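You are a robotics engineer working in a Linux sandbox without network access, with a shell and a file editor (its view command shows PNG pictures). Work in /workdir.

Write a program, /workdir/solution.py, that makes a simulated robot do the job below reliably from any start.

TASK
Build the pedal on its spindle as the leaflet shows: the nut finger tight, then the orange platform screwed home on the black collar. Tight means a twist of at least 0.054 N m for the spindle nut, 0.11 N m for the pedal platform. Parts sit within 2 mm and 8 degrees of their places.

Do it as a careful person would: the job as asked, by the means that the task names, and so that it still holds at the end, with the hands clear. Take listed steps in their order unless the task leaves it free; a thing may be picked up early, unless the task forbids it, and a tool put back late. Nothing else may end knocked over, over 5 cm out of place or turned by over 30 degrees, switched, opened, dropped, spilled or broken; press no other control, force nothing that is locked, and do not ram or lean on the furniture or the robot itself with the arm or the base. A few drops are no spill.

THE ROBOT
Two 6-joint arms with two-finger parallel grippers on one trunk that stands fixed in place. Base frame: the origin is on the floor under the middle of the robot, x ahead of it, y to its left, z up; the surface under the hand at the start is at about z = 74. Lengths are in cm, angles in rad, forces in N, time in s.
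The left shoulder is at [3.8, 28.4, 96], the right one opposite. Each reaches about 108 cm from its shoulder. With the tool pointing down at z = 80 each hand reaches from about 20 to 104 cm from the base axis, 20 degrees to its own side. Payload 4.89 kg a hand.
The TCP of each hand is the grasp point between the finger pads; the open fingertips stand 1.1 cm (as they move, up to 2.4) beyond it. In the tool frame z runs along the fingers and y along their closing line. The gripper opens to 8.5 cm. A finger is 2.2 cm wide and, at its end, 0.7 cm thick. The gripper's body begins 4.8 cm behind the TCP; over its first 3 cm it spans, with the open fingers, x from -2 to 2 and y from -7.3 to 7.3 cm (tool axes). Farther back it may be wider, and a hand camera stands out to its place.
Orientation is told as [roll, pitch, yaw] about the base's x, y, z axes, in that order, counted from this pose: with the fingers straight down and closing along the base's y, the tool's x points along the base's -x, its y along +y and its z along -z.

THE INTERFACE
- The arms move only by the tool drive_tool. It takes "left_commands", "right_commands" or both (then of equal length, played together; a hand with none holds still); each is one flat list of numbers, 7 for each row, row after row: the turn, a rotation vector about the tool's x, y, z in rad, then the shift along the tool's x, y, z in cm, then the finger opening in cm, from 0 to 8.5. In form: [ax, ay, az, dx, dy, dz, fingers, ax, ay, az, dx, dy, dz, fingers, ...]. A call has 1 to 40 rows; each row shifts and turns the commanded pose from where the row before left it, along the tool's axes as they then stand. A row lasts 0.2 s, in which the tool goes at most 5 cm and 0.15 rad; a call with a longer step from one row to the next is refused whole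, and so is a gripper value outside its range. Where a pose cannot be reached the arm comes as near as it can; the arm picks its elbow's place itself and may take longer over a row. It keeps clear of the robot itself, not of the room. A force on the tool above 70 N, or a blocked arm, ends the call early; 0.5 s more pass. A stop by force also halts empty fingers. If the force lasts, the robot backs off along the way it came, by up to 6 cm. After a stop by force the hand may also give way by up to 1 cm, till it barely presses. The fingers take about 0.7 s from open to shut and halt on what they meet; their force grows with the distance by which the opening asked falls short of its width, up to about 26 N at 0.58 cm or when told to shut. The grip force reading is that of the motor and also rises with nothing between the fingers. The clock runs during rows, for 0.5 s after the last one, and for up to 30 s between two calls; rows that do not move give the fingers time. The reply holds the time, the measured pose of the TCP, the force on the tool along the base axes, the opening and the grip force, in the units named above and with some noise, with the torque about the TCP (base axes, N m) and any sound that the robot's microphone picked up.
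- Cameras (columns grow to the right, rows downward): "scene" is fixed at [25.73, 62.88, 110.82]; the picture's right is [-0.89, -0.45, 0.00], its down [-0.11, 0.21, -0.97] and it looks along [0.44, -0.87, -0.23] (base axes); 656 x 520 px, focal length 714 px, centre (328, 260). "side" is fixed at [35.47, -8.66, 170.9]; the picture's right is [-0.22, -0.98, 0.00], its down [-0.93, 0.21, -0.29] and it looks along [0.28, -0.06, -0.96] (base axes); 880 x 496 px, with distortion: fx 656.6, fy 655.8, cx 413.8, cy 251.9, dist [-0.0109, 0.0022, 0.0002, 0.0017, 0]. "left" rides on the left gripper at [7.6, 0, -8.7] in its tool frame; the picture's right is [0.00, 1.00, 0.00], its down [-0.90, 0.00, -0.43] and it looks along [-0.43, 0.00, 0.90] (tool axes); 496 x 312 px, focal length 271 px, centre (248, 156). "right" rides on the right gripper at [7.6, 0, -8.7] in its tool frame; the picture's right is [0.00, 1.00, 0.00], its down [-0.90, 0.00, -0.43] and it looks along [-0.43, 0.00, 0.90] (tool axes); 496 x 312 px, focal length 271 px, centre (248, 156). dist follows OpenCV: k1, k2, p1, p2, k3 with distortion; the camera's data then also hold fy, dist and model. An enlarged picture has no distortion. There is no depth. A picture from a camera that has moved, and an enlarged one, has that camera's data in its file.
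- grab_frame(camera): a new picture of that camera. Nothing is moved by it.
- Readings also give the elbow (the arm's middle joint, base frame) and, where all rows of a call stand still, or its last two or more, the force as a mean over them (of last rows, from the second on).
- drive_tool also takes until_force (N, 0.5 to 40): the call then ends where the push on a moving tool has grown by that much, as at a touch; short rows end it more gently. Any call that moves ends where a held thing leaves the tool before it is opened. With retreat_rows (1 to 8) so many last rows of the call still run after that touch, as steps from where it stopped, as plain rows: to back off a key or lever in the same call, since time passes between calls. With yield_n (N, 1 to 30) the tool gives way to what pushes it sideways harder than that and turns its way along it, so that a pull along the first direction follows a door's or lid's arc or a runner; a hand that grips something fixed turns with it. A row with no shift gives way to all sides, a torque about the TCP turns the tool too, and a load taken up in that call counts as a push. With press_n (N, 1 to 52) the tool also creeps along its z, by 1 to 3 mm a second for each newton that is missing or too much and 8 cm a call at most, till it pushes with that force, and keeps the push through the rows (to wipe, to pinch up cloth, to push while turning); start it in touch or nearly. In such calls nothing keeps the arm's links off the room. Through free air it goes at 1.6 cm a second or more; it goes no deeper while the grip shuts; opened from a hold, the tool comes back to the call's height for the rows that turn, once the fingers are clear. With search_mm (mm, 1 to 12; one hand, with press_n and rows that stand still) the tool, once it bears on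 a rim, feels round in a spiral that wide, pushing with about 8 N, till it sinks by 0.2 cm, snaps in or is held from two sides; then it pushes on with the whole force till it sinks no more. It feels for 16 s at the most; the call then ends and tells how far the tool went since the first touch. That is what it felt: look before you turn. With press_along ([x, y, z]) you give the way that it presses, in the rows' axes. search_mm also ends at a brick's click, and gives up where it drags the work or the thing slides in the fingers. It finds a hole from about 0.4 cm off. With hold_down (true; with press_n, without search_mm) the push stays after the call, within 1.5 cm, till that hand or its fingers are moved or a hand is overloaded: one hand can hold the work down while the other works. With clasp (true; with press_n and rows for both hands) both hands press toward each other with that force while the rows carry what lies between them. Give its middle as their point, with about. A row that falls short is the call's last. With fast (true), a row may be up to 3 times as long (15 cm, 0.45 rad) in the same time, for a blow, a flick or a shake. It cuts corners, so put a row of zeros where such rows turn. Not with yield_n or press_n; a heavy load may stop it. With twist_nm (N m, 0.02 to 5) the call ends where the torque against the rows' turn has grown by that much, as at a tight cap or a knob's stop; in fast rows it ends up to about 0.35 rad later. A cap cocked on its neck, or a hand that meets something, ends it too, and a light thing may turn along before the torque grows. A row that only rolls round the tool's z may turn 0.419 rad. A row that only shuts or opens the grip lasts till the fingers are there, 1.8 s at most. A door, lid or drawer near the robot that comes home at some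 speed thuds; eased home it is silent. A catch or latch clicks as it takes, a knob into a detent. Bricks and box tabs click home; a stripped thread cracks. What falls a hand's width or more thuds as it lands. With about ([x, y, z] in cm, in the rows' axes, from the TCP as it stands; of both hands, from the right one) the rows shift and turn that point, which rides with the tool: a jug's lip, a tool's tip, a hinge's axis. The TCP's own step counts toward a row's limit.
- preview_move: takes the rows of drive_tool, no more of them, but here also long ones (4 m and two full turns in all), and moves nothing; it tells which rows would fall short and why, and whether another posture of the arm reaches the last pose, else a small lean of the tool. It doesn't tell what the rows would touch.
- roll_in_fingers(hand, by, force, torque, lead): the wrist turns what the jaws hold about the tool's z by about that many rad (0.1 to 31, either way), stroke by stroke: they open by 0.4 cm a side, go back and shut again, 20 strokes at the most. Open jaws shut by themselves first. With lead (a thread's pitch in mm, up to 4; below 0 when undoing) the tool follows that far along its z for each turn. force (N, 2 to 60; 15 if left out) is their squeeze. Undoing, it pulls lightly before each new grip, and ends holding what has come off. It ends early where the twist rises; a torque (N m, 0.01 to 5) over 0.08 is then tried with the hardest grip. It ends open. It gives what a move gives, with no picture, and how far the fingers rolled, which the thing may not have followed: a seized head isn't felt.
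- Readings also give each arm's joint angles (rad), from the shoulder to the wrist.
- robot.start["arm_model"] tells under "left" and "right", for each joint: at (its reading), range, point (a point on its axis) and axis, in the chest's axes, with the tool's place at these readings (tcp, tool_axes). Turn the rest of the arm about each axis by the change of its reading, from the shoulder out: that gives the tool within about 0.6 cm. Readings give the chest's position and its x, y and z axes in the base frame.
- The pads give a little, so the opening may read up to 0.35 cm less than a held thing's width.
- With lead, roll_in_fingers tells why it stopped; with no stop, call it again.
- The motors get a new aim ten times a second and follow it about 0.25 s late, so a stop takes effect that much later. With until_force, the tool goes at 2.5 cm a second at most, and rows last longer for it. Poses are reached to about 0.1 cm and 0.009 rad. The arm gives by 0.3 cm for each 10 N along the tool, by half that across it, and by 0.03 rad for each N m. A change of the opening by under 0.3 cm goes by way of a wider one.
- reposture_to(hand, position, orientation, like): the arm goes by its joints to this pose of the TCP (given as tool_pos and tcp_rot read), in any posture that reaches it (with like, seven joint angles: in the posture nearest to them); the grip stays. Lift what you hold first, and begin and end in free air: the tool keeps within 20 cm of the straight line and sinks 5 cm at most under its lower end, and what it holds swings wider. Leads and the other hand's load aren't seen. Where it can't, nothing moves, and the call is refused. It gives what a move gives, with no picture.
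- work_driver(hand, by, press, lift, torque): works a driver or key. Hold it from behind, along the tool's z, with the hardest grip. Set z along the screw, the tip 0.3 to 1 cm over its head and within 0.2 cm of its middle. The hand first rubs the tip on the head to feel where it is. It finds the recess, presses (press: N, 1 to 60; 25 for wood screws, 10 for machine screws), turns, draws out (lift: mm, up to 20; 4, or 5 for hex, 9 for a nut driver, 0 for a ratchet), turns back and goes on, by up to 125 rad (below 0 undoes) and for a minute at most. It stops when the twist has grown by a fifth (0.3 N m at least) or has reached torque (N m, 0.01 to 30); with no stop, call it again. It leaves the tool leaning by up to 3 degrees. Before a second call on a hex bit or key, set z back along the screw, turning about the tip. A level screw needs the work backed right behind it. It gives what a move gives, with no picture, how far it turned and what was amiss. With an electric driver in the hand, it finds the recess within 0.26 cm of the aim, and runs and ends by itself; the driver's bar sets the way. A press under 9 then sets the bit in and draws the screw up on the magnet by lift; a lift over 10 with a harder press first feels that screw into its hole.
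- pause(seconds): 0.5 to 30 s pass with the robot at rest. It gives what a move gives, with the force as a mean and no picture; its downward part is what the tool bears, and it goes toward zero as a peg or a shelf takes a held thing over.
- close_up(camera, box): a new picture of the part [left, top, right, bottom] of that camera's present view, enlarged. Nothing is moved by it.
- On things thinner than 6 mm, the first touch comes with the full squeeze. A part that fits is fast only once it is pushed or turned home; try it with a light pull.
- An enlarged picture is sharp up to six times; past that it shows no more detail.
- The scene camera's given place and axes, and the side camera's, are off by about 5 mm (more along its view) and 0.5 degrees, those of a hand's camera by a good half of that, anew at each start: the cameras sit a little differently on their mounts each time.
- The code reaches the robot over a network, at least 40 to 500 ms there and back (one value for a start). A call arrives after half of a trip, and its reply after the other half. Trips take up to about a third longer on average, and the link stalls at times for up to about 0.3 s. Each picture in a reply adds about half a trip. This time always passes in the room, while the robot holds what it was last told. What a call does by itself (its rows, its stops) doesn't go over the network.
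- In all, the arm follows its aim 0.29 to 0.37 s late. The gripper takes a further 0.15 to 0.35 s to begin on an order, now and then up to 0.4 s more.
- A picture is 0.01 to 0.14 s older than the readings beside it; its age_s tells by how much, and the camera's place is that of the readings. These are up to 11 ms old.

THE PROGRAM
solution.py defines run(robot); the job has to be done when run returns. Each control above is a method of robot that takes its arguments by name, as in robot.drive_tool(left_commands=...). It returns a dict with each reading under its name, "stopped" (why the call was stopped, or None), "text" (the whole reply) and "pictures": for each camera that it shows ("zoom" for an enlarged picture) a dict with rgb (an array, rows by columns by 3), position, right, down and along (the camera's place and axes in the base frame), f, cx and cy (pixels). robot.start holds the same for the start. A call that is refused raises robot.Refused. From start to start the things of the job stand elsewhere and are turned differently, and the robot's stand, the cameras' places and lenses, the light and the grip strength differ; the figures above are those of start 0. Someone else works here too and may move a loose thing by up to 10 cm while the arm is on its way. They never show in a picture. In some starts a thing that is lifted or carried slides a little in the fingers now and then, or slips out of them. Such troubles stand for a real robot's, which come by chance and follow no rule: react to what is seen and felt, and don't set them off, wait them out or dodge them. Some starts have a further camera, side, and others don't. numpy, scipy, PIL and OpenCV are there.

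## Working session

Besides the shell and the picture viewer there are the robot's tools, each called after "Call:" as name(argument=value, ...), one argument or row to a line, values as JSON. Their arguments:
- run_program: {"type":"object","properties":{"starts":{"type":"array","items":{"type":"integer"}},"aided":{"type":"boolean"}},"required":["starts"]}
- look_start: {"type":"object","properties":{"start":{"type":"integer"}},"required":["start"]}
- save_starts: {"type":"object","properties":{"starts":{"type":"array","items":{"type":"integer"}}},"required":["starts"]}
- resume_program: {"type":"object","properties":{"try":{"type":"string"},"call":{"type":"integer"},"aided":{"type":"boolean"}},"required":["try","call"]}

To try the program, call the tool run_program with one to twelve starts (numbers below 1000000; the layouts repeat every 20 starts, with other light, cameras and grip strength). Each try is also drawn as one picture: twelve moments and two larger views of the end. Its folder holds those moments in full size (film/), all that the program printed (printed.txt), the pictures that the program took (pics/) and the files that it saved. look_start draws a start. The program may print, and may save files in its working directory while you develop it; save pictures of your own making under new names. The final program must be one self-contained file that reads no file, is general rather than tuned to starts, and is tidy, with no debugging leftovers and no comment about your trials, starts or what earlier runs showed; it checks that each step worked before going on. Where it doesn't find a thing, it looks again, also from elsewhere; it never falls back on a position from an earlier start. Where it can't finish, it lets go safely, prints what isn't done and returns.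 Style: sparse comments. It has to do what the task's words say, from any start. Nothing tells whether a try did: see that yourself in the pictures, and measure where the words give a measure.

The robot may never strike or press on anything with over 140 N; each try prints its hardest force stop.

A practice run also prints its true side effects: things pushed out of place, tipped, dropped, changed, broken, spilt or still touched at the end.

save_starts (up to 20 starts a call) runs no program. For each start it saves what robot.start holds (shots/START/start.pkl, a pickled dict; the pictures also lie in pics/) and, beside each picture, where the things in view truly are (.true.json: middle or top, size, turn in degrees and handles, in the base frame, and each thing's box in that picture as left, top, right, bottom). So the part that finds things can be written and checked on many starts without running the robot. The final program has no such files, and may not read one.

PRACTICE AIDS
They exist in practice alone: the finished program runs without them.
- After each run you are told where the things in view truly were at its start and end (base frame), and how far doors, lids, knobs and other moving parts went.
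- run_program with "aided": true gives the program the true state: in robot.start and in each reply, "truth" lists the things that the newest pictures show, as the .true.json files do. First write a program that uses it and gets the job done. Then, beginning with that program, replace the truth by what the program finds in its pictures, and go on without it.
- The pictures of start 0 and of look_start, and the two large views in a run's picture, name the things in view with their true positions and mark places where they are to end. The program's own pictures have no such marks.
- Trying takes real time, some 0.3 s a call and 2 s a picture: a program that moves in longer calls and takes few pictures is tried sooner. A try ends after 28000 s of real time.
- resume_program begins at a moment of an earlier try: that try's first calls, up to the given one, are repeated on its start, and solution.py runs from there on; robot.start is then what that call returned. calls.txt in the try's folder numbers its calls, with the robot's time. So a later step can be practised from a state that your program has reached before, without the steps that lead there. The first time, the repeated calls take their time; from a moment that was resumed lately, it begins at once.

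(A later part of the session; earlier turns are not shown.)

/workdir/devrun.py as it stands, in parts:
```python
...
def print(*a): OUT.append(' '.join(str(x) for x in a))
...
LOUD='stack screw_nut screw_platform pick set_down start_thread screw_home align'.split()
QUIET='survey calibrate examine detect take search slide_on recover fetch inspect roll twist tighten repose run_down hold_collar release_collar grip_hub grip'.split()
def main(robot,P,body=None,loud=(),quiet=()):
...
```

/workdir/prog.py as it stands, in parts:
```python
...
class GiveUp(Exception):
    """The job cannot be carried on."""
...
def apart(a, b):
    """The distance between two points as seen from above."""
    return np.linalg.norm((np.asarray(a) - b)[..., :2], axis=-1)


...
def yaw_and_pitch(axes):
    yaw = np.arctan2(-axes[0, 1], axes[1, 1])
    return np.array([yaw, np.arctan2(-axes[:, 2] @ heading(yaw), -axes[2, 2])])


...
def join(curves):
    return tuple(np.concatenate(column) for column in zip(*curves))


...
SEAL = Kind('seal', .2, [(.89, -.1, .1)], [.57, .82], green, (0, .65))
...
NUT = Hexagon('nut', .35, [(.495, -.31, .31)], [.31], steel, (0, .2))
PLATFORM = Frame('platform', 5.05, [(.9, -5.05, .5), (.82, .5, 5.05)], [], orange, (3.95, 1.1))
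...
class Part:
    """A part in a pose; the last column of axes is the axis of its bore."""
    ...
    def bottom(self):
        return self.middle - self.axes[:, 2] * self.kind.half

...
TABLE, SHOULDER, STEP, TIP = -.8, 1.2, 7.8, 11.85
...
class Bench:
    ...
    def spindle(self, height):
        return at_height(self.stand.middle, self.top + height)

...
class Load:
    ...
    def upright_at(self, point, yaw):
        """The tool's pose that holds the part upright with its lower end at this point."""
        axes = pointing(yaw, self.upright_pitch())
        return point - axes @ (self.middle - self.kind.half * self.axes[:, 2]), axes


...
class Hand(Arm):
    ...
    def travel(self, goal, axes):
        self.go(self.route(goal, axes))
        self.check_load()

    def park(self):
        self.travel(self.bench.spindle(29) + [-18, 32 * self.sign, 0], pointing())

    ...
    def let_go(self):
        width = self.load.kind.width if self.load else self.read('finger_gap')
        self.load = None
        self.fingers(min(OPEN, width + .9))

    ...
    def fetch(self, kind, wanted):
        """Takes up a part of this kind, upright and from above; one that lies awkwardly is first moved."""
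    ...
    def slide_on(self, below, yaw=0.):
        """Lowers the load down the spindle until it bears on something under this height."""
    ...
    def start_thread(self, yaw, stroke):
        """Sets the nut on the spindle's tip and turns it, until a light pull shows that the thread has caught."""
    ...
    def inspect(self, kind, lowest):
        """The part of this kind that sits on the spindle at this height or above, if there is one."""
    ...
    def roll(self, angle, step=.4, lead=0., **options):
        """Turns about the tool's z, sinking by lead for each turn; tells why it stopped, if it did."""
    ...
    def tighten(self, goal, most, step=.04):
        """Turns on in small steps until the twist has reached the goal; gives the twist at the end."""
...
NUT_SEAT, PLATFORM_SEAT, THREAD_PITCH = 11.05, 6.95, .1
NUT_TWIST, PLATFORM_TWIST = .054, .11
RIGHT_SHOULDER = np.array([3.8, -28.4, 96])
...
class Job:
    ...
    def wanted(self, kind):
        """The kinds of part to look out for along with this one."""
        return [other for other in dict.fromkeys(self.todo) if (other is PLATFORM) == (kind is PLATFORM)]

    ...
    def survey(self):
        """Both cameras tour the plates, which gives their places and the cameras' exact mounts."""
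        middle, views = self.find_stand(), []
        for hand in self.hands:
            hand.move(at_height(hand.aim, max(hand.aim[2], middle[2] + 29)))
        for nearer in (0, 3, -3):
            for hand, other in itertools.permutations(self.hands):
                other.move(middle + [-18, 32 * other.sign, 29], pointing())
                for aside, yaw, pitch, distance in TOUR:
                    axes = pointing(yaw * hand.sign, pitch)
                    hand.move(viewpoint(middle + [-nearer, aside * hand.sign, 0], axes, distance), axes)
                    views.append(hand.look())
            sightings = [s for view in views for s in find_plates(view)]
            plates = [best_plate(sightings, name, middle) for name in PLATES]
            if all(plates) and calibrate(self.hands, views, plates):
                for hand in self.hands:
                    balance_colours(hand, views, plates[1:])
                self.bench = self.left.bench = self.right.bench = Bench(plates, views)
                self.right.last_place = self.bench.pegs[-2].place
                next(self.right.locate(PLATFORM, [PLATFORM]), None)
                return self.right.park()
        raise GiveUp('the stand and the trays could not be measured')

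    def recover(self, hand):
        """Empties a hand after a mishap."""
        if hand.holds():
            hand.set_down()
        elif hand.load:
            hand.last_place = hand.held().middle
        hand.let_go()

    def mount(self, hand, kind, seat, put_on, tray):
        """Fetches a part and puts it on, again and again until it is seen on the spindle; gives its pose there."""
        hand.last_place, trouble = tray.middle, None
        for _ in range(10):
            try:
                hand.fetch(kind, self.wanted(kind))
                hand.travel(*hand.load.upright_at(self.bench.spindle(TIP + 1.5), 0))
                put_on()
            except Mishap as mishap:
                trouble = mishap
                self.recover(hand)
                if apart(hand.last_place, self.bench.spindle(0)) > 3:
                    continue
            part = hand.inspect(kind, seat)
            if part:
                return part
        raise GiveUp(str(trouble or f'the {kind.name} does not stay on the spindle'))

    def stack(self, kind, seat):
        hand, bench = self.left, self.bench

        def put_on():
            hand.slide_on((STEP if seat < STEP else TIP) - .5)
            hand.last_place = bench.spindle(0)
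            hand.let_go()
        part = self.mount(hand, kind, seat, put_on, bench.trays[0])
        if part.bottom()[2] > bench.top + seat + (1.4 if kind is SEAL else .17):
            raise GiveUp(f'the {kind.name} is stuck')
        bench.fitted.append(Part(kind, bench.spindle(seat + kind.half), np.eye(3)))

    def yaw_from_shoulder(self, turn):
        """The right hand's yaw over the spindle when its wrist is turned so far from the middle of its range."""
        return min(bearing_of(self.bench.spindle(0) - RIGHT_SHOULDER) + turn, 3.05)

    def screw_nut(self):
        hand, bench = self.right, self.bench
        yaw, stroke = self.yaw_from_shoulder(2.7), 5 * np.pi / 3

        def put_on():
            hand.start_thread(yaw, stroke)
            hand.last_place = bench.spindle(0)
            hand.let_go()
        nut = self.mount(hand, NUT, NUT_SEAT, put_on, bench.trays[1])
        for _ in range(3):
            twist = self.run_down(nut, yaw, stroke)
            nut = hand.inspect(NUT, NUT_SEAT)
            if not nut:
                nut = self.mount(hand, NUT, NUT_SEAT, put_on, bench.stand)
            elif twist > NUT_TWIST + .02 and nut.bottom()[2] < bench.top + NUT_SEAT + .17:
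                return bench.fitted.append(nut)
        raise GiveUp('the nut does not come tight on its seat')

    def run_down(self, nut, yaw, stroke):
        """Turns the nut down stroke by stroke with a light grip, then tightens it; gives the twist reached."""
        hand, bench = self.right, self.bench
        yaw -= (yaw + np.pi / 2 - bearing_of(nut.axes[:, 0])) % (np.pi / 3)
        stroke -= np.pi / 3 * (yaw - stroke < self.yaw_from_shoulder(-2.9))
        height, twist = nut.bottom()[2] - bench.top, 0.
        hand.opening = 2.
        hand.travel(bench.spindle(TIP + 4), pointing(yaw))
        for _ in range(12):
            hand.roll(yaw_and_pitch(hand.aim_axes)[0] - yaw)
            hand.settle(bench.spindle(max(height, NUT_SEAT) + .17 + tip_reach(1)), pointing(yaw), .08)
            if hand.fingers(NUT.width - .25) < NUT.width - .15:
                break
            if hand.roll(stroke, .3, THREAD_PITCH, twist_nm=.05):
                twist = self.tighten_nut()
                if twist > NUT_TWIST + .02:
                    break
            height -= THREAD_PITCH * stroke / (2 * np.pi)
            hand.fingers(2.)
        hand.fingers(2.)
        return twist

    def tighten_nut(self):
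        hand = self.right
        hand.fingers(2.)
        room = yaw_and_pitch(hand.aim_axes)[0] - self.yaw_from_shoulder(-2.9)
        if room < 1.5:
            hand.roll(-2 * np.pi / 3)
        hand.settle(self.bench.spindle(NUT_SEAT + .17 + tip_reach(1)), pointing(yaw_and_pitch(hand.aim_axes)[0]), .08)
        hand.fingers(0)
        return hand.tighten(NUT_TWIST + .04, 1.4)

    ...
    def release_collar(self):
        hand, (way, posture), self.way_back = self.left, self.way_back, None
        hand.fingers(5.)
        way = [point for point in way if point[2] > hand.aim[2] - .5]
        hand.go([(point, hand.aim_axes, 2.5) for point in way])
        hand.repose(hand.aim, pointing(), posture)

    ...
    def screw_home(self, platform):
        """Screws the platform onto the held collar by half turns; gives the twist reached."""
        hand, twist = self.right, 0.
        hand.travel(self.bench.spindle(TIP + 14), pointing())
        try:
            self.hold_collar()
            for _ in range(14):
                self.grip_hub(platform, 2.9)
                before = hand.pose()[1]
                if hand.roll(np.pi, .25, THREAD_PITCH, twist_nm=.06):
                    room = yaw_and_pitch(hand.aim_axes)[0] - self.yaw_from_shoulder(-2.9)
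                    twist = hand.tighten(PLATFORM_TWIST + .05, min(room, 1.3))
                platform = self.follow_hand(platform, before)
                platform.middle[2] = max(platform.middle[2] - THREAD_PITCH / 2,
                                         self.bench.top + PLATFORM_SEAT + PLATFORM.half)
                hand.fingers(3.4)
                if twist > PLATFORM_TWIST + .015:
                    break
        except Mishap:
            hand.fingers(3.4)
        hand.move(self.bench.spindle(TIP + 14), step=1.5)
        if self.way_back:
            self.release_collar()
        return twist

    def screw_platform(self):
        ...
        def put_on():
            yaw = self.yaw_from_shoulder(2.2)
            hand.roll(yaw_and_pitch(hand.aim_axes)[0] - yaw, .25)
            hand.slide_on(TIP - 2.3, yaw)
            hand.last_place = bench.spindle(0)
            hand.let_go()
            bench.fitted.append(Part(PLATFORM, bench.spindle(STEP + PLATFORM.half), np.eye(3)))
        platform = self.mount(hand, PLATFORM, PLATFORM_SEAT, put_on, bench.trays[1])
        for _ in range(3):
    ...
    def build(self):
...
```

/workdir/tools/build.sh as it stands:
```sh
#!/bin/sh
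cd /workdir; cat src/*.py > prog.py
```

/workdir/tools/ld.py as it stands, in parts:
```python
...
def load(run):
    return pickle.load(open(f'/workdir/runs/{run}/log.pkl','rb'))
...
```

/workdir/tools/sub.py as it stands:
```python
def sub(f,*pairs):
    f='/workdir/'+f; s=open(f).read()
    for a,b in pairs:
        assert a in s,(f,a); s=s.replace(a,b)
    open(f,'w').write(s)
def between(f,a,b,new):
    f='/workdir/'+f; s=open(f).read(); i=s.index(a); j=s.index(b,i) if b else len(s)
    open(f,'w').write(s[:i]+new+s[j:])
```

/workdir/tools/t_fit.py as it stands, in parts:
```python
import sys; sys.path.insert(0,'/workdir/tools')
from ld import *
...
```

```bash
cd /workdir; cat > /tmp/e2.py <<'EOF'
import sys; sys.path.insert(0,'/workdir/tools')
from sub import *
between('src/80_job.py','    def mount(','    def yaw_from_shoulder(','''    def mount(self, hand, kind, seat, put_on, tray):
        """Fetches a part and puts it on, again and again until it is seen on the spindle; gives its pose there."""
        bench, hand.last_place, trouble = self.bench, tray.middle, None
        for _ in range(10):
            try:
                hand.fetch(kind, self.wanted(kind))
                hand.travel(*hand.load.upright_at(bench.spindle(TIP + 1.5), 0))
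                put_on()
                hand.last_place = bench.spindle(0)
                hand.let_go()
            except Mishap as mishap:
                trouble = mishap
                self.recover(hand)
                if apart(hand.last_place, bench.spindle(0)) > 3:
                    continue
            bench.fitted.append(Part(kind, bench.spindle(seat + kind.half), np.eye(3)))
            part = hand.inspect(kind, seat)
            if part:
                return part
            bench.fitted.pop()
        raise GiveUp(str(trouble or f'the {kind.name} does not stay on the spindle'))

    def stack(self, kind, seat):
        hand, bench = self.left, self.bench
        part = self.mount(hand, kind, seat, lambda: hand.slide_on((STEP if seat < STEP else TIP) - .5), bench.trays[0])
        if part.bottom()[2] > bench.top + seat + (1.4 if kind is SEAL else .17):
            raise GiveUp(f'the {kind.name} is stuck')

''')
between('src/80_job.py','    def screw_nut(','    def run_down(','''    def room_to_turn(self):
        return yaw_and_pitch(self.right.aim_axes)[0] - self.yaw_from_shoulder(-2.9)

    def screw_nut(self):
        hand, bench, nut = self.right, self.bench, None
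        yaw, stroke, source = self.yaw_from_shoulder(2.7), 5 * np.pi / 3, bench.trays[1]
        for _ in range(4):
            nut = nut or self.mount(hand, NUT, NUT_SEAT, lambda: hand.start_thread(yaw, stroke), source)
            twist = self.run_down(nut, yaw, stroke)
            nut, source = hand.inspect(NUT, NUT_SEAT), bench.stand
            if not nut:
                bench.fitted.pop()
            elif twist > NUT_TWIST + MARGIN and nut.bottom()[2] < bench.top + NUT_SEAT + .17:
                return
        raise GiveUp('the nut does not come tight on its seat')

''')
sub('src/80_job.py',
 ('NUT_TWIST, PLATFORM_TWIST = .054, .11','NUT_TWIST, PLATFORM_TWIST, MARGIN = .054, .11, .02'),
 ('if twist > NUT_TWIST + .02:','if twist > NUT_TWIST + MARGIN:'),
 ('''        room = yaw_and_pitch(hand.aim_axes)[0] - self.yaw_from_shoulder(-2.9)
        if room < 1.5:''','''        if self.room_to_turn() < 1.5:'''),
 ('hand.tighten(NUT_TWIST + .04, 1.4)','hand.tighten(NUT_TWIST + 2 * MARGIN, 1.4)'),
 ('''                if hand.roll(np.pi, .25, THREAD_PITCH, twist_nm=.06):
                    room = yaw_and_pitch(hand.aim_axes)[0] - self.yaw_from_shoulder(-2.9)
                    twist = hand.tighten(PLATFORM_TWIST + .05, min(room, 1.3))
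''','''                if twist > .06 or hand.roll(min(np.pi, self.room_to_turn()), .25, THREAD_PITCH, twist_nm=.06):
                    twist = hand.tighten(PLATFORM_TWIST + 2.5 * MARGIN, min(1.1, self.room_to_turn()))
'''),
 ('PLATFORM_TWIST + .015','PLATFORM_TWIST + MARGIN'),
 ('''            hand.slide_on(TIP - 2.3, yaw)
            hand.last_place = bench.spindle(0)
            hand.let_go()
            bench.fitted.append(Part(PLATFORM, bench.spindle(STEP + PLATFORM.half), np.eye(3)))
''','''            hand.slide_on(TIP - 2.3, yaw)
'''))
between('src/80_job.py','        self.right.park()\n\n\ndef run',None,'''
    def withdraw(self):
        """Lets go of whatever is held and takes both hands away."""
        for hand in self.right, self.left:
            try:
                if hand is self.left and self.way_back:
                    self.release_collar()
                self.recover(hand)
                hand.park()
            except (GiveUp, Mishap, self.robot.Refused):
                hand.let_go()


def run(robot):
    job = Job(robot)
    try:
        job.build()
    except (GiveUp, Mishap, robot.Refused) as trouble:
        print(f'Not done: {", ".join(kind.name for kind in job.todo)} ({trouble}).')
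    if job.bench:
        job.withdraw()
''')
EOF
python3 /tmp/e2.py; sh tools/build.sh; python3 -c "import prog"; cat > solution.py <<'EOF'
import sys; sys.path.insert(0,'/workdir')
import prog, devrun
def run(robot): devrun.main(robot, prog)
EOF
cp solution.py tools/dev_solution.py; sed -i "s/ inspect roll twist tighten/ inspect roll tighten/" devrun.py; tail -40 src/80_job.py
```

```text
            if abs(error) < .05:
                return
            self.grip_hub(platform, 1.5)
            hand.roll(wrap(yaw_and_pitch(hand.aim_axes)[0] + np.pi / 2 - self.bench.stand.yaw, np.pi), .15)
            hand.fingers(3.4)
            hand.move(hand.aim + 3.4 * UP, step=1.)
            platform = hand.inspect(PLATFORM, PLATFORM_SEAT) or platform
        raise GiveUp('the platform does not stay in line with the stand')

    def build(self):
        self.survey()
        for kind, seat in STACK:
            self.stack(kind, seat)
            self.todo.remove(kind)
        self.left.park()
        self.screw_nut()
        self.todo.remove(NUT)
        self.screw_platform()
        self.todo.remove(PLATFORM)

    def withdraw(self):
        """Lets go of whatever is held and takes both hands away."""
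        for hand in self.right, self.left:
            try:
                if hand is self.left and self.way_back:
                    self.release_collar()
                self.recover(hand)
                hand.park()
            except (GiveUp, Mishap, self.robot.Refused):
                hand.let_go()


def run(robot):
    job = Job(robot)
    try:
        job.build()
    except (GiveUp, Mishap, robot.Refused) as trouble:
        print(f'Not done: {", ".join(kind.name for kind in job.todo)} ({trouble}).')
    if job.bench:
        job.withdraw()
```

Call:
run_program(
  starts=[0,2,3,5,13,16,17,19,12,1,6,9],
  aided=true,
)

```text
start 0: the program ran to its end; ended at 974 s after 557 calls; force stops 0; side effects: none; picture: runs/025_start0/film.png
truly, at the start (base frame, cm): spindle seal middle [63.2, 6.5, 76.2], turned -90.0 degrees; lock collar middle [72.9, 1.5, 76.9], turned -95.0 degrees; pedal bearing middle [66.9, 1.0, 75.0], turned -82.0 degrees; pedal bearing middle [73.0, 5.2, 75.0], turned -80.0 degrees; bearing sleeve middle [68.2, 4.0, 77.1], turned -90.0 degrees; spindle nut middle [64.7, -29.0, 75.1], turned -90.0 degrees; pedal platform middle [72.7, -29.0, 81.0], turned -90.0 degrees; yellow plug middle [57.7, -48.6, 74.6], turned 0.0 degrees; red plug middle [64.1, -48.6, 74.6], turned 0.0 degrees; white plug middle [60.9, -55.0, 74.6], turned 0.0 degrees; blue plug middle [67.3, -55.0, 74.6], turned 0.0 degrees
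truly, at the end (base frame, cm): spindle seal middle [69.2, -12.0, 80.6], turned -103.0 degrees; lock collar middle [69.2, -12.0, 81.7], turned -156.0 degrees; pedal bearing middle [69.2, -12.0, 82.9], turned -113.0 degrees; pedal bearing middle [69.2, -12.0, 85.6], turned 15.0 degrees; bearing sleeve middle [69.2, -12.0, 84.3], turned -89.0 degrees; spindle nut middle [69.2, -12.0, 86.2], turned 79.0 degrees; pedal platform middle [69.2, -12.0, 86.8], turned -91.0 degrees; yellow plug middle [57.7, -48.6, 74.6], turned 0.0 degrees; red plug middle [64.1, -48.6, 74.6], turned 0.0 degrees; white plug middle [60.9, -55.0, 74.6], turned 0.0 degrees; blue plug middle [67.3, -55.0, 74.6], turned 0.0 degrees
END clock 973.6 calls 557 pics 96

start 2: the program ran to its end; ended at 973 s after 562 calls; force stops 0; side effects: none; picture: runs/025_start2/film.png
truly, at the start (base frame, cm): spindle seal middle [58.2, 6.5, 76.2], turned -90.0 degrees; lock collar middle [68.0, 1.5, 76.9], turned -90.0 degrees; pedal bearing middle [59.4, 2.3, 75.0], turned -90.0 degrees; pedal bearing middle [68.0, 6.5, 76.2], turned -87.0 degrees; bearing sleeve middle [63.2, 4.0, 77.1], turned -90.0 degrees; spindle nut middle [60.6, -25.6, 75.1], turned -66.0 degrees; pedal platform middle [67.7, -29.0, 81.0], turned -90.0 degrees; leaflet middle [88.5, -19.6, 87.3], turned -90.0 degrees; red plug middle [59.1, -48.6, 74.6], turned 0.0 degrees; yellow plug middle [52.7, -48.6, 74.6], turned 0.0 degrees; blue plug middle [62.3, -55.0, 74.6], turned 0.0 degrees; white plug middle [55.9, -55.0, 74.6], turned 0.0 degrees
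truly, at the end (base frame, cm): spindle seal middle [64.2, -12.0, 80.6], turned -31.0 degrees; lock collar middle [64.2, -12.0, 81.7], turned -144.0 degrees; pedal bearing middle [64.2, -12.0, 82.9], turned -131.0 degrees; pedal bearing middle [64.2, -12.0, 85.6], turned -64.0 degrees; bearing sleeve middle [64.2, -12.0, 84.3], turned -100.0 degrees; spindle nut middle [64.2, -12.0, 86.2], turned 80.0 degrees; pedal platform middle [64.2, -12.0, 86.8], turned 90.0 degrees; yellow plug middle [52.7, -48.6, 74.6], turned 0.0 degrees; red plug middle [59.1, -48.6, 74.6], turned 0.0 degrees; white plug middle [55.9, -55.0, 74.6], turned 0.0 degrees; blue plug middle [62.3, -55.0, 74.6], turned 0.0 degrees
END clock 972.6 calls 562 pics 94

start 3: the program ran to its end; ended at 1026 s after 555 calls; force stops 0; side effects: none; picture: runs/025_start3/film.png
truly, at the start (base frame, cm): spindle seal middle [58.2, 16.5, 76.2], turned -90.0 degrees; lock collar middle [68.0, 11.5, 76.9], turned -90.0 degrees; pedal bearing middle [59.5, 12.0, 75.0], turned -87.0 degrees; pedal bearing middle [62.4, 16.9, 75.0], turned -92.0 degrees; bearing sleeve middle [63.2, 14.0, 77.1], turned -90.0 degrees; spindle nut middle [62.8, -18.1, 75.1], turned -75.0 degrees; pedal platform middle [67.7, -19.0, 81.0], turned -90.0 degrees; yellow plug middle [52.7, -38.6, 74.6], turned 0.0 degrees; red plug middle [59.1, -38.6, 74.6], turned 0.0 degrees; white plug middle [55.9, -45.0, 74.6], turned 0.0 degrees; leaflet middle [87.5, -6.1, 87.3], turned -87.0 degrees; blue plug middle [62.3, -45.0, 74.6], turned 0.0 degrees
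truly, at the end (base frame, cm): spindle seal middle [64.2, -2.0, 80.6], turned -29.0 degrees; lock collar middle [64.2, -2.0, 81.7], turned -155.0 degrees; pedal bearing middle [64.2, -2.0, 82.9], turned -108.0 degrees; pedal bearing middle [64.2, -2.0, 85.6], turned -43.0 degrees; bearing sleeve middle [64.2, -2.0, 84.2], turned -88.0 degrees; spindle nut middle [64.2, -2.0, 86.2], turned 84.0 degrees; pedal platform middle [64.2, -2.0, 86.8], turned -91.0 degrees; yellow plug middle [52.7, -38.6, 74.6], turned 0.0 degrees; red plug middle [59.1, -38.6, 74.6], turned 0.0 degrees; white plug middle [55.9, -45.0, 74.6], turned 0.0 degrees; blue plug middle [62.3, -45.0, 74.6], turned 0.0 degrees
END clock 1025.5 calls 555 pics 94

start 5: the program ran to its end; ended at 1078 s after 587 calls; force stops 0; side effects: none; picture: runs/025_start5/film.png
truly, at the start (base frame, cm): spindle seal middle [58.2, 21.5, 76.2], turned -90.0 degrees; lock collar middle [68.0, 16.5, 76.9], turned -90.0 degrees; pedal bearing middle [58.8, 17.9, 75.0], turned -94.0 degrees; pedal bearing middle [68.0, 21.5, 76.2], turned -90.0 degrees; bearing sleeve middle [63.2, 19.0, 77.1], turned -90.0 degrees; spindle nut middle [58.7, -11.9, 75.1], turned -102.0 degrees; pedal platform middle [67.7, -14.0, 81.0], turned -90.0 degrees; yellow plug middle [52.7, -33.6, 74.6], turned 0.0 degrees; red plug middle [59.1, -33.6, 74.6], turned 0.0 degrees; leaflet middle [84.3, 9.8, 87.3], turned -86.0 degrees
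truly, at the end (base frame, cm): spindle seal middle [64.2, 3.0, 80.6], turned -96.0 degrees; lock collar middle [64.2, 3.0, 81.7], turned -155.0 degrees; pedal bearing middle [64.2, 3.0, 82.9], turned -155.0 degrees; pedal bearing middle [64.2, 3.0, 85.6], turned -55.0 degrees; bearing sleeve middle [64.2, 3.0, 84.2], turned -78.0 degrees; spindle nut middle [64.2, 3.0, 86.2], turned 25.0 degrees; pedal platform middle [64.2, 3.0, 86.8], turned 89.0 degrees; yellow plug middle [52.7, -33.6, 74.6], turned 0.0 degrees; red plug middle [59.1, -33.6, 74.6], turned 0.0 degrees; white plug middle [55.9, -40.0, 74.6], turned 0.0 degrees; blue plug middle [62.3, -40.0, 74.6], turned 0.0 degrees
END clock 1078.0 calls 587 pics 94

start 13: the program ran to its end; ended at 963 s after 550 calls; force stops 0; side effects: none; picture: runs/025_start13/film.png
truly, at the start (base frame, cm): spindle seal middle [58.2, 16.5, 76.2], turned -90.0 degrees; lock collar middle [68.0, 11.5, 76.9], turned -90.0 degrees; pedal bearing middle [58.2, 11.5, 76.2], turned -90.0 degrees; pedal bearing middle [63.9, 17.0, 75.0], turned -85.0 degrees; bearing sleeve middle [63.2, 14.0, 77.1], turned -90.0 degrees; spindle nut middle [59.9, -20.9, 75.1], turned -91.0 degrees; pedal platform middle [67.7, -19.0, 81.0], turned -90.0 degrees; leaflet middle [85.0, -10.5, 87.3], turned -87.0 degrees
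truly, at the end (base frame, cm): spindle seal middle [64.2, -2.0, 80.6], turned -165.0 degrees; lock collar middle [64.2, -2.0, 81.7], turned -152.0 degrees; pedal bearing middle [64.2, -2.0, 82.9], turned -64.0 degrees; pedal bearing middle [64.2, -2.0, 85.6], turned -64.0 degrees; bearing sleeve middle [64.2, -2.0, 84.2], turned -64.0 degrees; spindle nut middle [64.2, -2.0, 86.2], turned 85.0 degrees; pedal platform middle [64.2, -2.0, 86.8], turned -91.0 degrees; yellow plug middle [52.7, -38.6, 74.6], turned 0.0 degrees; red plug middle [59.1, -38.6, 74.6], turned 0.0 degrees; white plug middle [55.9, -45.0, 74.6], turned 0.0 degrees; blue plug middle [62.3, -45.0, 74.6], turned 0.0 degrees
END clock 963.4 calls 550 pics 87

start 16: the program ran to its end; ended at 1000 s after 567 calls; force stops 0; side effects: none; picture: runs/025_start16/film.png
truly, at the start (base frame, cm): spindle seal middle [58.2, 16.5, 76.2], turned -90.0 degrees; lock collar middle [68.0, 11.5, 76.9], turned -90.0 degrees; pedal bearing middle [58.2, 11.5, 76.2], turned -90.0 degrees; pedal bearing middle [67.2, 15.7, 75.0], turned -85.0 degrees; bearing sleeve middle [63.2, 14.0, 77.1], turned -90.0 degrees; spindle nut middle [63.6, -19.5, 75.1], turned -90.0 degrees; pedal platform middle [67.7, -19.0, 81.0], turned -90.0 degrees; yellow plug middle [52.7, -38.6, 74.6], turned 0.0 degrees; red plug middle [59.1, -38.6, 74.6], turned 0.0 degrees
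truly, at the end (base frame, cm): spindle seal middle [64.2, -2.0, 80.6], turned -97.0 degrees; lock collar middle [64.2, -2.0, 81.7], turned -156.0 degrees; pedal bearing middle [64.2, -2.0, 82.9], turned -89.0 degrees; pedal bearing middle [64.2, -2.0, 85.6], turned -106.0 degrees; bearing sleeve middle [64.2, -2.0, 84.2], turned -89.0 degrees; spindle nut middle [64.2, -2.0, 86.2], turned 68.0 degrees; pedal platform middle [64.2, -2.0, 86.8], turned 90.0 degrees; yellow plug middle [52.7, -38.6, 74.6], turned 0.0 degrees; red plug middle [59.1, -38.6, 74.6], turned 0.0 degrees; white plug middle [55.9, -45.0, 74.6], turned 0.0 degrees; blue plug middle [62.3, -45.0, 74.6], turned 0.0 degrees
END clock 1000.4 calls 567 pics 94

start 17: the program ran to its end; ended at 1174 s after 536 calls; force stops 0; side effects: none; picture: runs/025_start17/film.png
truly, at the start (base frame, cm): spindle seal middle [63.2, 26.5, 76.2], turned -90.0 degrees; lock collar middle [73.0, 21.5, 76.9], turned -90.0 degrees; pedal bearing middle [63.2, 23.0, 75.0], turned -104.0 degrees; pedal bearing middle [71.5, 25.3, 75.0], turned -94.0 degrees; bearing sleeve middle [68.2, 24.0, 77.1], turned -90.0 degrees; spindle nut middle [66.3, -6.6, 75.1], turned -68.0 degrees; pedal platform middle [72.7, -9.0, 81.0], turned -90.0 degrees; yellow plug middle [57.7, -28.6, 74.6], turned 0.0 degrees; red plug middle [64.1, -28.6, 74.6], turned 0.0 degrees; white plug middle [60.9, -35.0, 74.6], turned 0.0 degrees; blue plug middle [67.3, -35.0, 74.6], turned 0.0 degrees; leaflet middle [88.2, 3.0, 87.3], turned -88.0 degrees
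truly, at the end (base frame, cm): spindle seal middle [69.2, 8.0, 80.6], turned -99.0 degrees; lock collar middle [69.2, 8.0, 81.7], turned -160.0 degrees; pedal bearing middle [69.2, 8.0, 82.9], turned -16.0 degrees; pedal bearing middle [69.2, 8.0, 85.6], turned -123.0 degrees; bearing sleeve middle [69.2, 8.0, 84.2], turned -90.0 degrees; spindle nut middle [69.2, 8.0, 86.2], turned 87.0 degrees; pedal platform middle [69.2, 8.0, 86.8], turned 90.0 degrees; yellow plug middle [57.7, -28.6, 74.6], turned 0.0 degrees; red plug middle [64.1, -28.6, 74.6], turned 0.0 degrees; white plug middle [60.9, -35.0, 74.6], turned 0.0 degrees; blue plug middle [67.3, -35.0, 74.6], turned 0.0 degrees
END clock 1174.2 calls 536 pics 94

start 19: the program ran to its end; ended at 951 s after 548 calls; force stops 0; side effects: none; picture: runs/025_start19/film.png
truly, at the start (base frame, cm): spindle seal middle [58.2, 21.5, 76.2], turned -90.0 degrees; lock collar middle [68.0, 16.5, 76.9], turned -90.0 degrees; pedal bearing middle [58.2, 16.5, 76.2], turned -90.0 degrees; pedal bearing middle [66.7, 20.7, 75.0], turned -93.0 degrees; bearing sleeve middle [63.2, 19.0, 77.1], turned -90.0 degrees; spindle nut middle [61.1, -14.5, 75.1], turned -84.0 degrees; pedal platform middle [67.7, -14.0, 81.0], turned -90.0 degrees; yellow plug middle [52.7, -33.6, 74.6], turned 0.0 degrees; red plug middle [59.1, -33.6, 74.6], turned 0.0 degrees; leaflet middle [87.2, 0.3, 87.3], turned -93.0 degrees; white plug middle [55.9, -40.0, 74.6], turned 0.0 degrees; blue plug middle [62.3, -40.0, 74.6], turned 0.0 degrees
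truly, at the end (base frame, cm): spindle seal middle [64.2, 3.0, 80.6], turned -95.0 degrees; lock collar middle [64.2, 3.0, 81.7], turned -161.0 degrees; pedal bearing middle [64.2, 3.0, 82.9], turned -83.0 degrees; pedal bearing middle [64.2, 3.0, 85.6], turned -83.0 degrees; bearing sleeve middle [64.2, 3.0, 84.3], turned -83.0 degrees; spindle nut middle [64.2, 3.0, 86.2], turned 88.0 degrees; pedal platform middle [64.2, 3.0, 86.8], turned 89.0 degrees; yellow plug middle [52.7, -33.6, 74.6], turned 0.0 degrees; red plug middle [59.1, -33.6, 74.6], turned 0.0 degrees; white plug middle [55.9, -40.0, 74.6], turned 0.0 degrees; blue plug middle [62.3, -40.0, 74.6], turned 0.0 degrees
END clock 950.9 calls 548 pics 94

start 12: the program ran to its end; ended at 1062 s after 602 calls; force stops 0; side effects: none; picture: runs/025_start12/film.png
truly, at the start (base frame, cm): spindle seal middle [68.2, 21.5, 76.2], turned -90.0 degrees; lock collar middle [78.0, 16.5, 76.9], turned -90.0 degrees; pedal bearing middle [72.1, 21.8, 75.0], turned -86.0 degrees; pedal bearing middle [76.3, 21.5, 75.0], turned -84.0 degrees; bearing sleeve middle [73.2, 19.0, 77.1], turned -90.0 degrees; spindle nut middle [72.7, -12.9, 75.1], turned -81.0 degrees; pedal platform middle [77.7, -14.0, 81.0], turned -90.0 degrees; yellow plug middle [62.7, -33.6, 74.6], turned 0.0 degrees; red plug middle [69.1, -33.6, 74.6], turned 0.0 degrees; white plug middle [65.9, -40.0, 74.6], turned 0.0 degrees; blue plug middle [72.3, -40.0, 74.6], turned 0.0 degrees
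truly, at the end (base frame, cm): spindle seal middle [74.2, 3.0, 80.6], turned -114.0 degrees; lock collar middle [74.2, 3.0, 81.7], turned -160.0 degrees; pedal bearing middle [74.2, 3.0, 82.9], turned -71.0 degrees; pedal bearing middle [74.2, 3.0, 85.6], turned -60.0 degrees; bearing sleeve middle [74.2, 3.0, 84.2], turned -97.0 degrees; spindle nut middle [74.2, 3.0, 86.2], turned 85.0 degrees; pedal platform middle [74.2, 3.0, 86.8], turned -91.0 degrees; yellow plug middle [62.7, -33.6, 74.6], turned 0.0 degrees; red plug middle [69.1, -33.6, 74.6], turned 0.0 degrees; white plug middle [65.9, -40.0, 74.6], turned 0.0 degrees; blue plug middle [72.3, -40.0, 74.6], turned 0.0 degrees
END clock 1062.1 calls 602 pics 94

start 1: the program ran to its end; ended at 1012 s after 579 calls; force stops 0; side effects: none; picture: runs/025_start1/film.png
truly, at the start (base frame, cm): spindle seal middle [58.2, 16.5, 76.2], turned -90.0 degrees; lock collar middle [68.0, 11.5, 76.9], turned -91.0 degrees; pedal bearing middle [59.5, 12.1, 75.0], turned -84.0 degrees; pedal bearing middle [66.9, 15.8, 75.0], turned -85.0 degrees; bearing sleeve middle [63.2, 14.0, 77.1], turned -90.0 degrees; spindle nut middle [60.6, -20.1, 75.1], turned -69.0 degrees; pedal platform middle [67.7, -19.0, 81.0], turned -90.0 degrees; leaflet middle [84.2, -4.2, 87.3], turned -85.0 degrees; red plug middle [59.1, -38.6, 74.6], turned 0.0 degrees; yellow plug middle [52.7, -38.6, 74.6], turned 0.0 degrees; blue plug middle [62.3, -45.0, 74.6], turned 0.0 degrees; white plug middle [55.9, -45.0, 74.6], turned 0.0 degrees
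truly, at the end (base frame, cm): spindle seal middle [64.2, -2.0, 80.6], turned -100.0 degrees; lock collar middle [64.2, -2.0, 81.7], turned -156.0 degrees; pedal bearing middle [64.2, -2.0, 82.9], turned -107.0 degrees; pedal bearing middle [64.2, -2.0, 85.6], turned -81.0 degrees; bearing sleeve middle [64.2, -2.0, 84.2], turned -80.0 degrees; spindle nut middle [64.2, -2.0, 86.2], turned 85.0 degrees; pedal platform middle [64.2, -2.0, 86.8], turned -91.0 degrees; yellow plug middle [52.7, -38.6, 74.6], turned 0.0 degrees; red plug middle [59.1, -38.6, 74.6], turned 0.0 degrees; white plug middle [55.9, -45.0, 74.6], turned 0.0 degrees; blue plug middle [62.3, -45.0, 74.6], turned 0.0 degrees
END clock 1011.7 calls 579 pics 101

start 6: the program ran to its end; ended at 901 s after 514 calls; force stops 0; side effects: none; picture: runs/025_start6/film.png
truly, at the start (base frame, cm): spindle seal middle [58.2, 16.5, 76.2], turned -90.0 degrees; lock collar middle [68.0, 11.5, 76.9], turned -90.0 degrees; pedal bearing middle [57.4, 12.8, 75.0], turned -91.0 degrees; pedal bearing middle [66.6, 16.1, 75.0], turned -89.0 degrees; bearing sleeve middle [63.2, 14.0, 77.1], turned -90.0 degrees; spindle nut middle [59.7, -20.3, 75.1], turned -99.0 degrees; pedal platform middle [67.7, -19.0, 81.0], turned -90.0 degrees; yellow plug middle [52.7, -38.6, 74.6], turned 0.0 degrees; red plug middle [59.1, -38.6, 74.6], turned 0.0 degrees
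truly, at the end (base frame, cm): spindle seal middle [64.2, -2.0, 80.6], turned -94.0 degrees; lock collar middle [64.2, -2.0, 81.7], turned -154.0 degrees; pedal bearing middle [64.2, -2.0, 82.9], turned -26.0 degrees; pedal bearing middle [64.2, -2.0, 85.6], turned -71.0 degrees; bearing sleeve middle [64.2, -2.0, 84.2], turned -71.0 degrees; spindle nut middle [64.2, -2.0, 86.2], turned 85.0 degrees; pedal platform middle [64.2, -2.0, 86.8], turned 90.0 degrees; yellow plug middle [52.7, -38.6, 74.6], turned 0.0 degrees; red plug middle [59.1, -38.6, 74.6], turned 0.0 degrees; white plug middle [55.9, -45.0, 74.6], turned 0.0 degrees; blue plug middle [62.3, -45.0, 74.6], turned 0.0 degrees
END clock 900.8 calls 514 pics 87

start 9: the program ran to its end; ended at 1032 s after 604 calls; force stops 0; side effects: none; picture: runs/025_start9/film.png
truly, at the start (base frame, cm): spindle seal middle [58.2, 6.5, 76.2], turned -90.0 degrees; lock collar middle [68.0, 1.5, 76.9], turned -90.0 degrees; pedal bearing middle [59.3, 2.5, 75.0], turned -96.0 degrees; pedal bearing middle [67.3, 5.6, 75.0], turned -89.0 degrees; bearing sleeve middle [63.2, 4.0, 77.1], turned -90.0 degrees; spindle nut middle [59.3, -27.4, 75.1], turned -69.0 degrees; pedal platform middle [67.7, -29.0, 81.0], turned -90.0 degrees; yellow plug middle [52.7, -48.6, 74.6], turned 0.0 degrees; leaflet middle [83.5, -12.6, 87.3], turned -89.0 degrees; red plug middle [59.1, -48.6, 74.6], turned 0.0 degrees
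truly, at the end (base frame, cm): spindle seal middle [64.2, -12.0, 80.6], turned -96.0 degrees; lock collar middle [64.2, -12.0, 81.7], turned -148.0 degrees; pedal bearing middle [64.2, -12.0, 82.9], turned -122.0 degrees; pedal bearing middle [64.2, -12.0, 85.6], turned -123.0 degrees; bearing sleeve middle [64.2, -12.0, 84.3], turned -77.0 degrees; spindle nut middle [64.2, -12.0, 86.2], turned 140.0 degrees; pedal platform middle [64.2, -12.0, 86.8], turned -91.0 degrees; yellow plug middle [52.7, -48.6, 74.6], turned 0.0 degrees; red plug middle [59.1, -48.6, 74.6], turned 0.0 degrees; white plug middle [55.9, -55.0, 74.6], turned 0.0 degrees; blue plug middle [62.3, -55.0, 74.6], turned 0.0 degrees
END clock 1032.2 calls 604 pics 94
```

```bash
cd /workdir; for s in 0 2 3 5 13 16 17 19 12 1 6 9; do echo "== $s  grip $(grep -m1 -o 'take.*' runs/025_start$s/trace.txt | grep -o 'gap[0-9./]*')"; grep -E 'RAISED|SOUND|STOP|tighten|set_down\(|run_down' runs/025_start$s/trace.txt | sed -e 's/| at.*gap/gap/' -e 's/; the commanded.*//' | cut -c1-150; done
```

```text
== 0  grip gap1.81/23.2
      STOP drive_tool stopped in row 5 (right hand): the torque grew by the amount asked
n342 t575   r.tighten(0.094, 1.400) -> 0.100 gap1.07/25.6
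n343 t576  run_down(<nut [69.23, -11.98, 86.73] tilt1 yaw17 m0.58 e2.7>, 2.946, 5.236) -> 0.100
      STOP drive_tool stopped in row 10 (right hand): the held thing left the tool
n375   r.pick(<platform [72.65, -28.95, 81.1] tilt0 yaw0 m0.53 e25.5>, G([72.65, -28.95, 86.35] yp(-1.57,0.00) op2.80)) RAISED Mishap stopped in row 1
n375  r.fetch(platform, [platform]) RAISED Mishap stopped in row 10 (right hand): the held thing left the tool
      STOP drive_tool stopped in row 13 (right hand): the torque grew by the amount asked
n530 t924   r.tighten(0.160, 1.100) -> 0.162 gap1.84/22.3
== 2  grip gap1.82/30.8
n258 t415   r.set_down(False)
n262  r.fetch(nut, [nut]) RAISED Mishap the nut had to be moved first
      STOP drive_tool stopped in row 5 (right hand): the torque grew by the amount asked
n380 t618   r.tighten(0.094, 1.400) -> 0.101 gap1.02/30.6
n381 t619  run_down(<nut [64.22, -11.97, 86.74] tilt1 yaw17 m0.55 e2.4>, 2.965, 5.236) -> 0.101
      STOP drive_tool stopped in row 13 (right hand): the torque grew by the amount asked
n533 t920   r.tighten(0.160, 1.100) -> 0.161 gap1.83/30.6
== 3  grip gap1.78/27.1
n257 t449   r.set_down(False)
n261  r.fetch(nut, [nut]) RAISED Mishap the nut had to be moved first
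      STOP drive_tool stopped in row 13 (right hand): the torque grew by the amount asked
n372 t653   r.tighten(0.094, 1.400) -> 0.099 gap1.05/30.0
n373 t654  run_down(<nut [64.17, -2.0, 86.75] tilt1 yaw29 m0.57 e2.6>, 3.050, 5.236) -> 0.099
      STOP drive_tool stopped in row 13 (right hand): the torque grew by the amount asked
n528 t974   r.tighten(0.160, 1.100) -> 0.165 gap1.85/29.3
== 5  grip gap1.79/26.8
n257 t453   r.set_down(False)
n261  r.fetch(nut, [nut]) RAISED Mishap the nut had to be moved first
      STOP drive_tool stopped in row 12 (right hand): the torque grew by the amount asked
n384 t676   r.tighten(0.094, 1.400) -> 0.108 gap1.04/27.0
n385 t679  run_down(<nut [64.16, 2.98, 86.77] tilt1 yaw28 m0.56 e2.5>, 3.050, 5.236) -> 0.108
      STOP drive_tool stopped in row 13 (right hand): the torque grew by the amount asked
n559 t1022   r.tighten(0.160, 1.100) -> 0.167 gap1.86/26.6
== 13  grip gap1.82/25.9
      STOP drive_tool stopped in row 12 (right hand): the torque grew by the amount asked
n346 t579   r.tighten(0.094, 1.400) -> 0.100 gap1.04/29.7
n347 t582  run_down(<nut [64.2, -2.03, 86.75] tilt1 yaw27 m0.60 e2.8>, 3.050, 5.236) -> 0.100
      STOP drive_tool stopped in row 13 (right hand): the torque grew by the amount asked
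n523 t913   r.tighten(0.160, 1.100) -> 0.177 gap1.82/26.9
== 16  grip gap1.8/21.4
n262 t435   r.set_down(False)
n266  r.fetch(nut, [nut]) RAISED Mishap the nut had to be moved first
      STOP drive_tool stopped in row 13 (right hand): the torque grew by the amount asked
n394 t646   r.tighten(0.094, 1.400) -> 0.103 gap1.03/21.6
n395 t648  run_down(<nut [64.18, -2.0, 86.78] tilt1 yaw25 m0.59 e2.7>, 3.050, 5.236) -> 0.103
      STOP drive_tool stopped in row 13 (right hand): the torque grew by the amount asked
n538 t949   r.tighten(0.160, 1.100) -> 0.162 gap1.83/21.9
== 17  grip gap1.81/36.6
n257 t524   r.set_down(False)
n261  r.fetch(nut, [nut]) RAISED Mishap the nut had to be moved first
      STOP drive_tool stopped in row 13 (right hand): the torque grew by the amount asked
n364 t752   r.tighten(0.094, 1.400) -> 0.096 gap1.0/36.8
n365 t755  run_down(<nut [69.19, 8.0, 86.73] tilt1 yaw27 m0.52 e2.2>, 3.050, 5.236) -> 0.096
      STOP drive_tool stopped in row 13 (right hand): the torque grew by the amount asked
n509 t1113   r.tighten(0.160, 1.100) -> 0.163 gap1.87/36.8
== 19  grip gap1.8/32.6
n257 t409   r.set_down(False)
n261  r.fetch(nut, [nut]) RAISED Mishap the nut had to be moved first
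      STOP drive_tool stopped in row 12 (right hand): the torque grew by the amount asked
n371 t601   r.tighten(0.094, 1.400) -> 0.102 gap1.06/31.8
n372 t602  run_down(<nut [64.26, 2.97, 86.74] tilt1 yaw25 m0.60 e2.8>, 3.050, 5.236) -> 0.102
      STOP drive_tool stopped in row 13 (right hand): the torque grew by the amount asked
n521 t902   r.tighten(0.160, 1.100) -> 0.175 gap1.85/31.9
== 12  grip gap1.81/19.0
n258 t456   r.set_down(False)
n262  r.fetch(nut, [nut]) RAISED Mishap the nut had to be moved first
      STOP drive_tool stopped in row 12 (right hand): the torque grew by the amount asked
n381 t660   r.tighten(0.094, 1.400) -> 0.116 gap1.03/20.7
n382 t662  run_down(<nut [74.19, 3.01, 86.77] tilt3 yaw25 m0.57 e2.6>, 3.050, 5.236) -> 0.116
      STOP drive_tool stopped in row 13 (right hand): the torque grew by the amount asked
n575 t1012   r.tighten(0.160, 1.100) -> 0.165 gap1.84/18.6
== 1  grip gap1.8/37.5
      STOP drive_tool stopped in row 6 (left hand): the held thing left the tool
n111   l.pick(<collar [67.95, 11.52, 76.92] tilt0 yaw0 m0.46 e5.5>, G([67.95, 11.52, 78.57] yp(-0.00,0.00) op3.16)) RAISED Mishap stopped in row 6 (le
n111  l.fetch(collar, [collar, bearing, sleeve, nut]) RAISED Mishap stopped in row 6 (left hand): the held thing left the tool
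n286 t460   r.set_down(False)
n290  r.fetch(nut, [nut]) RAISED Mishap the nut had to be moved first
      STOP drive_tool stopped in row 13 (right hand): the torque grew by the amount asked
n408 t664   r.tighten(0.094, 1.400) -> 0.125 gap1.04/37.5
n409 t665  run_down(<nut [64.14, -2.0, 86.77] tilt2 yaw29 m0.51 e2.2>, 3.050, 5.236) -> 0.125
      STOP drive_tool stopped in row 13 (right hand): the torque grew by the amount asked
n552 t962   r.tighten(0.160, 1.100) -> 0.161 gap1.85/37.8
== 6  grip gap1.8/36.6
      STOP drive_tool stopped in row 12 (right hand): the torque grew by the amount asked
n337 t556   r.tighten(0.094, 1.400) -> 0.108 gap1.0/43.0
n338 t558  run_down(<nut [64.18, -1.98, 86.77] tilt1 yaw28 m0.54 e2.4>, 3.050, 5.236) -> 0.108
      STOP drive_tool stopped in row 13 (right hand): the torque grew by the amount asked
n487 t853   r.tighten(0.160, 1.100) -> 0.173 gap1.85/42.4
== 9  grip gap1.79/24.3
n257 t427   r.set_down(False)
n261  r.fetch(nut, [nut]) RAISED Mishap the nut had to be moved first
      STOP drive_tool stopped in row 5 (right hand): the torque grew by the amount asked
n377 t629   r.tighten(0.094, 1.400) -> 0.101 gap1.04/26.6
n378 t631  run_down(<nut [64.19, -11.97, 86.73] tilt2 yaw17 m0.51 e2.1>, 2.966, 5.236) -> 0.101
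      STOP drive_tool stopped in row 13 (right hand): the torque grew by the amount asked
n574 t978   r.tighten(0.160, 1.100) -> 0.174 gap1.86/23.4
```

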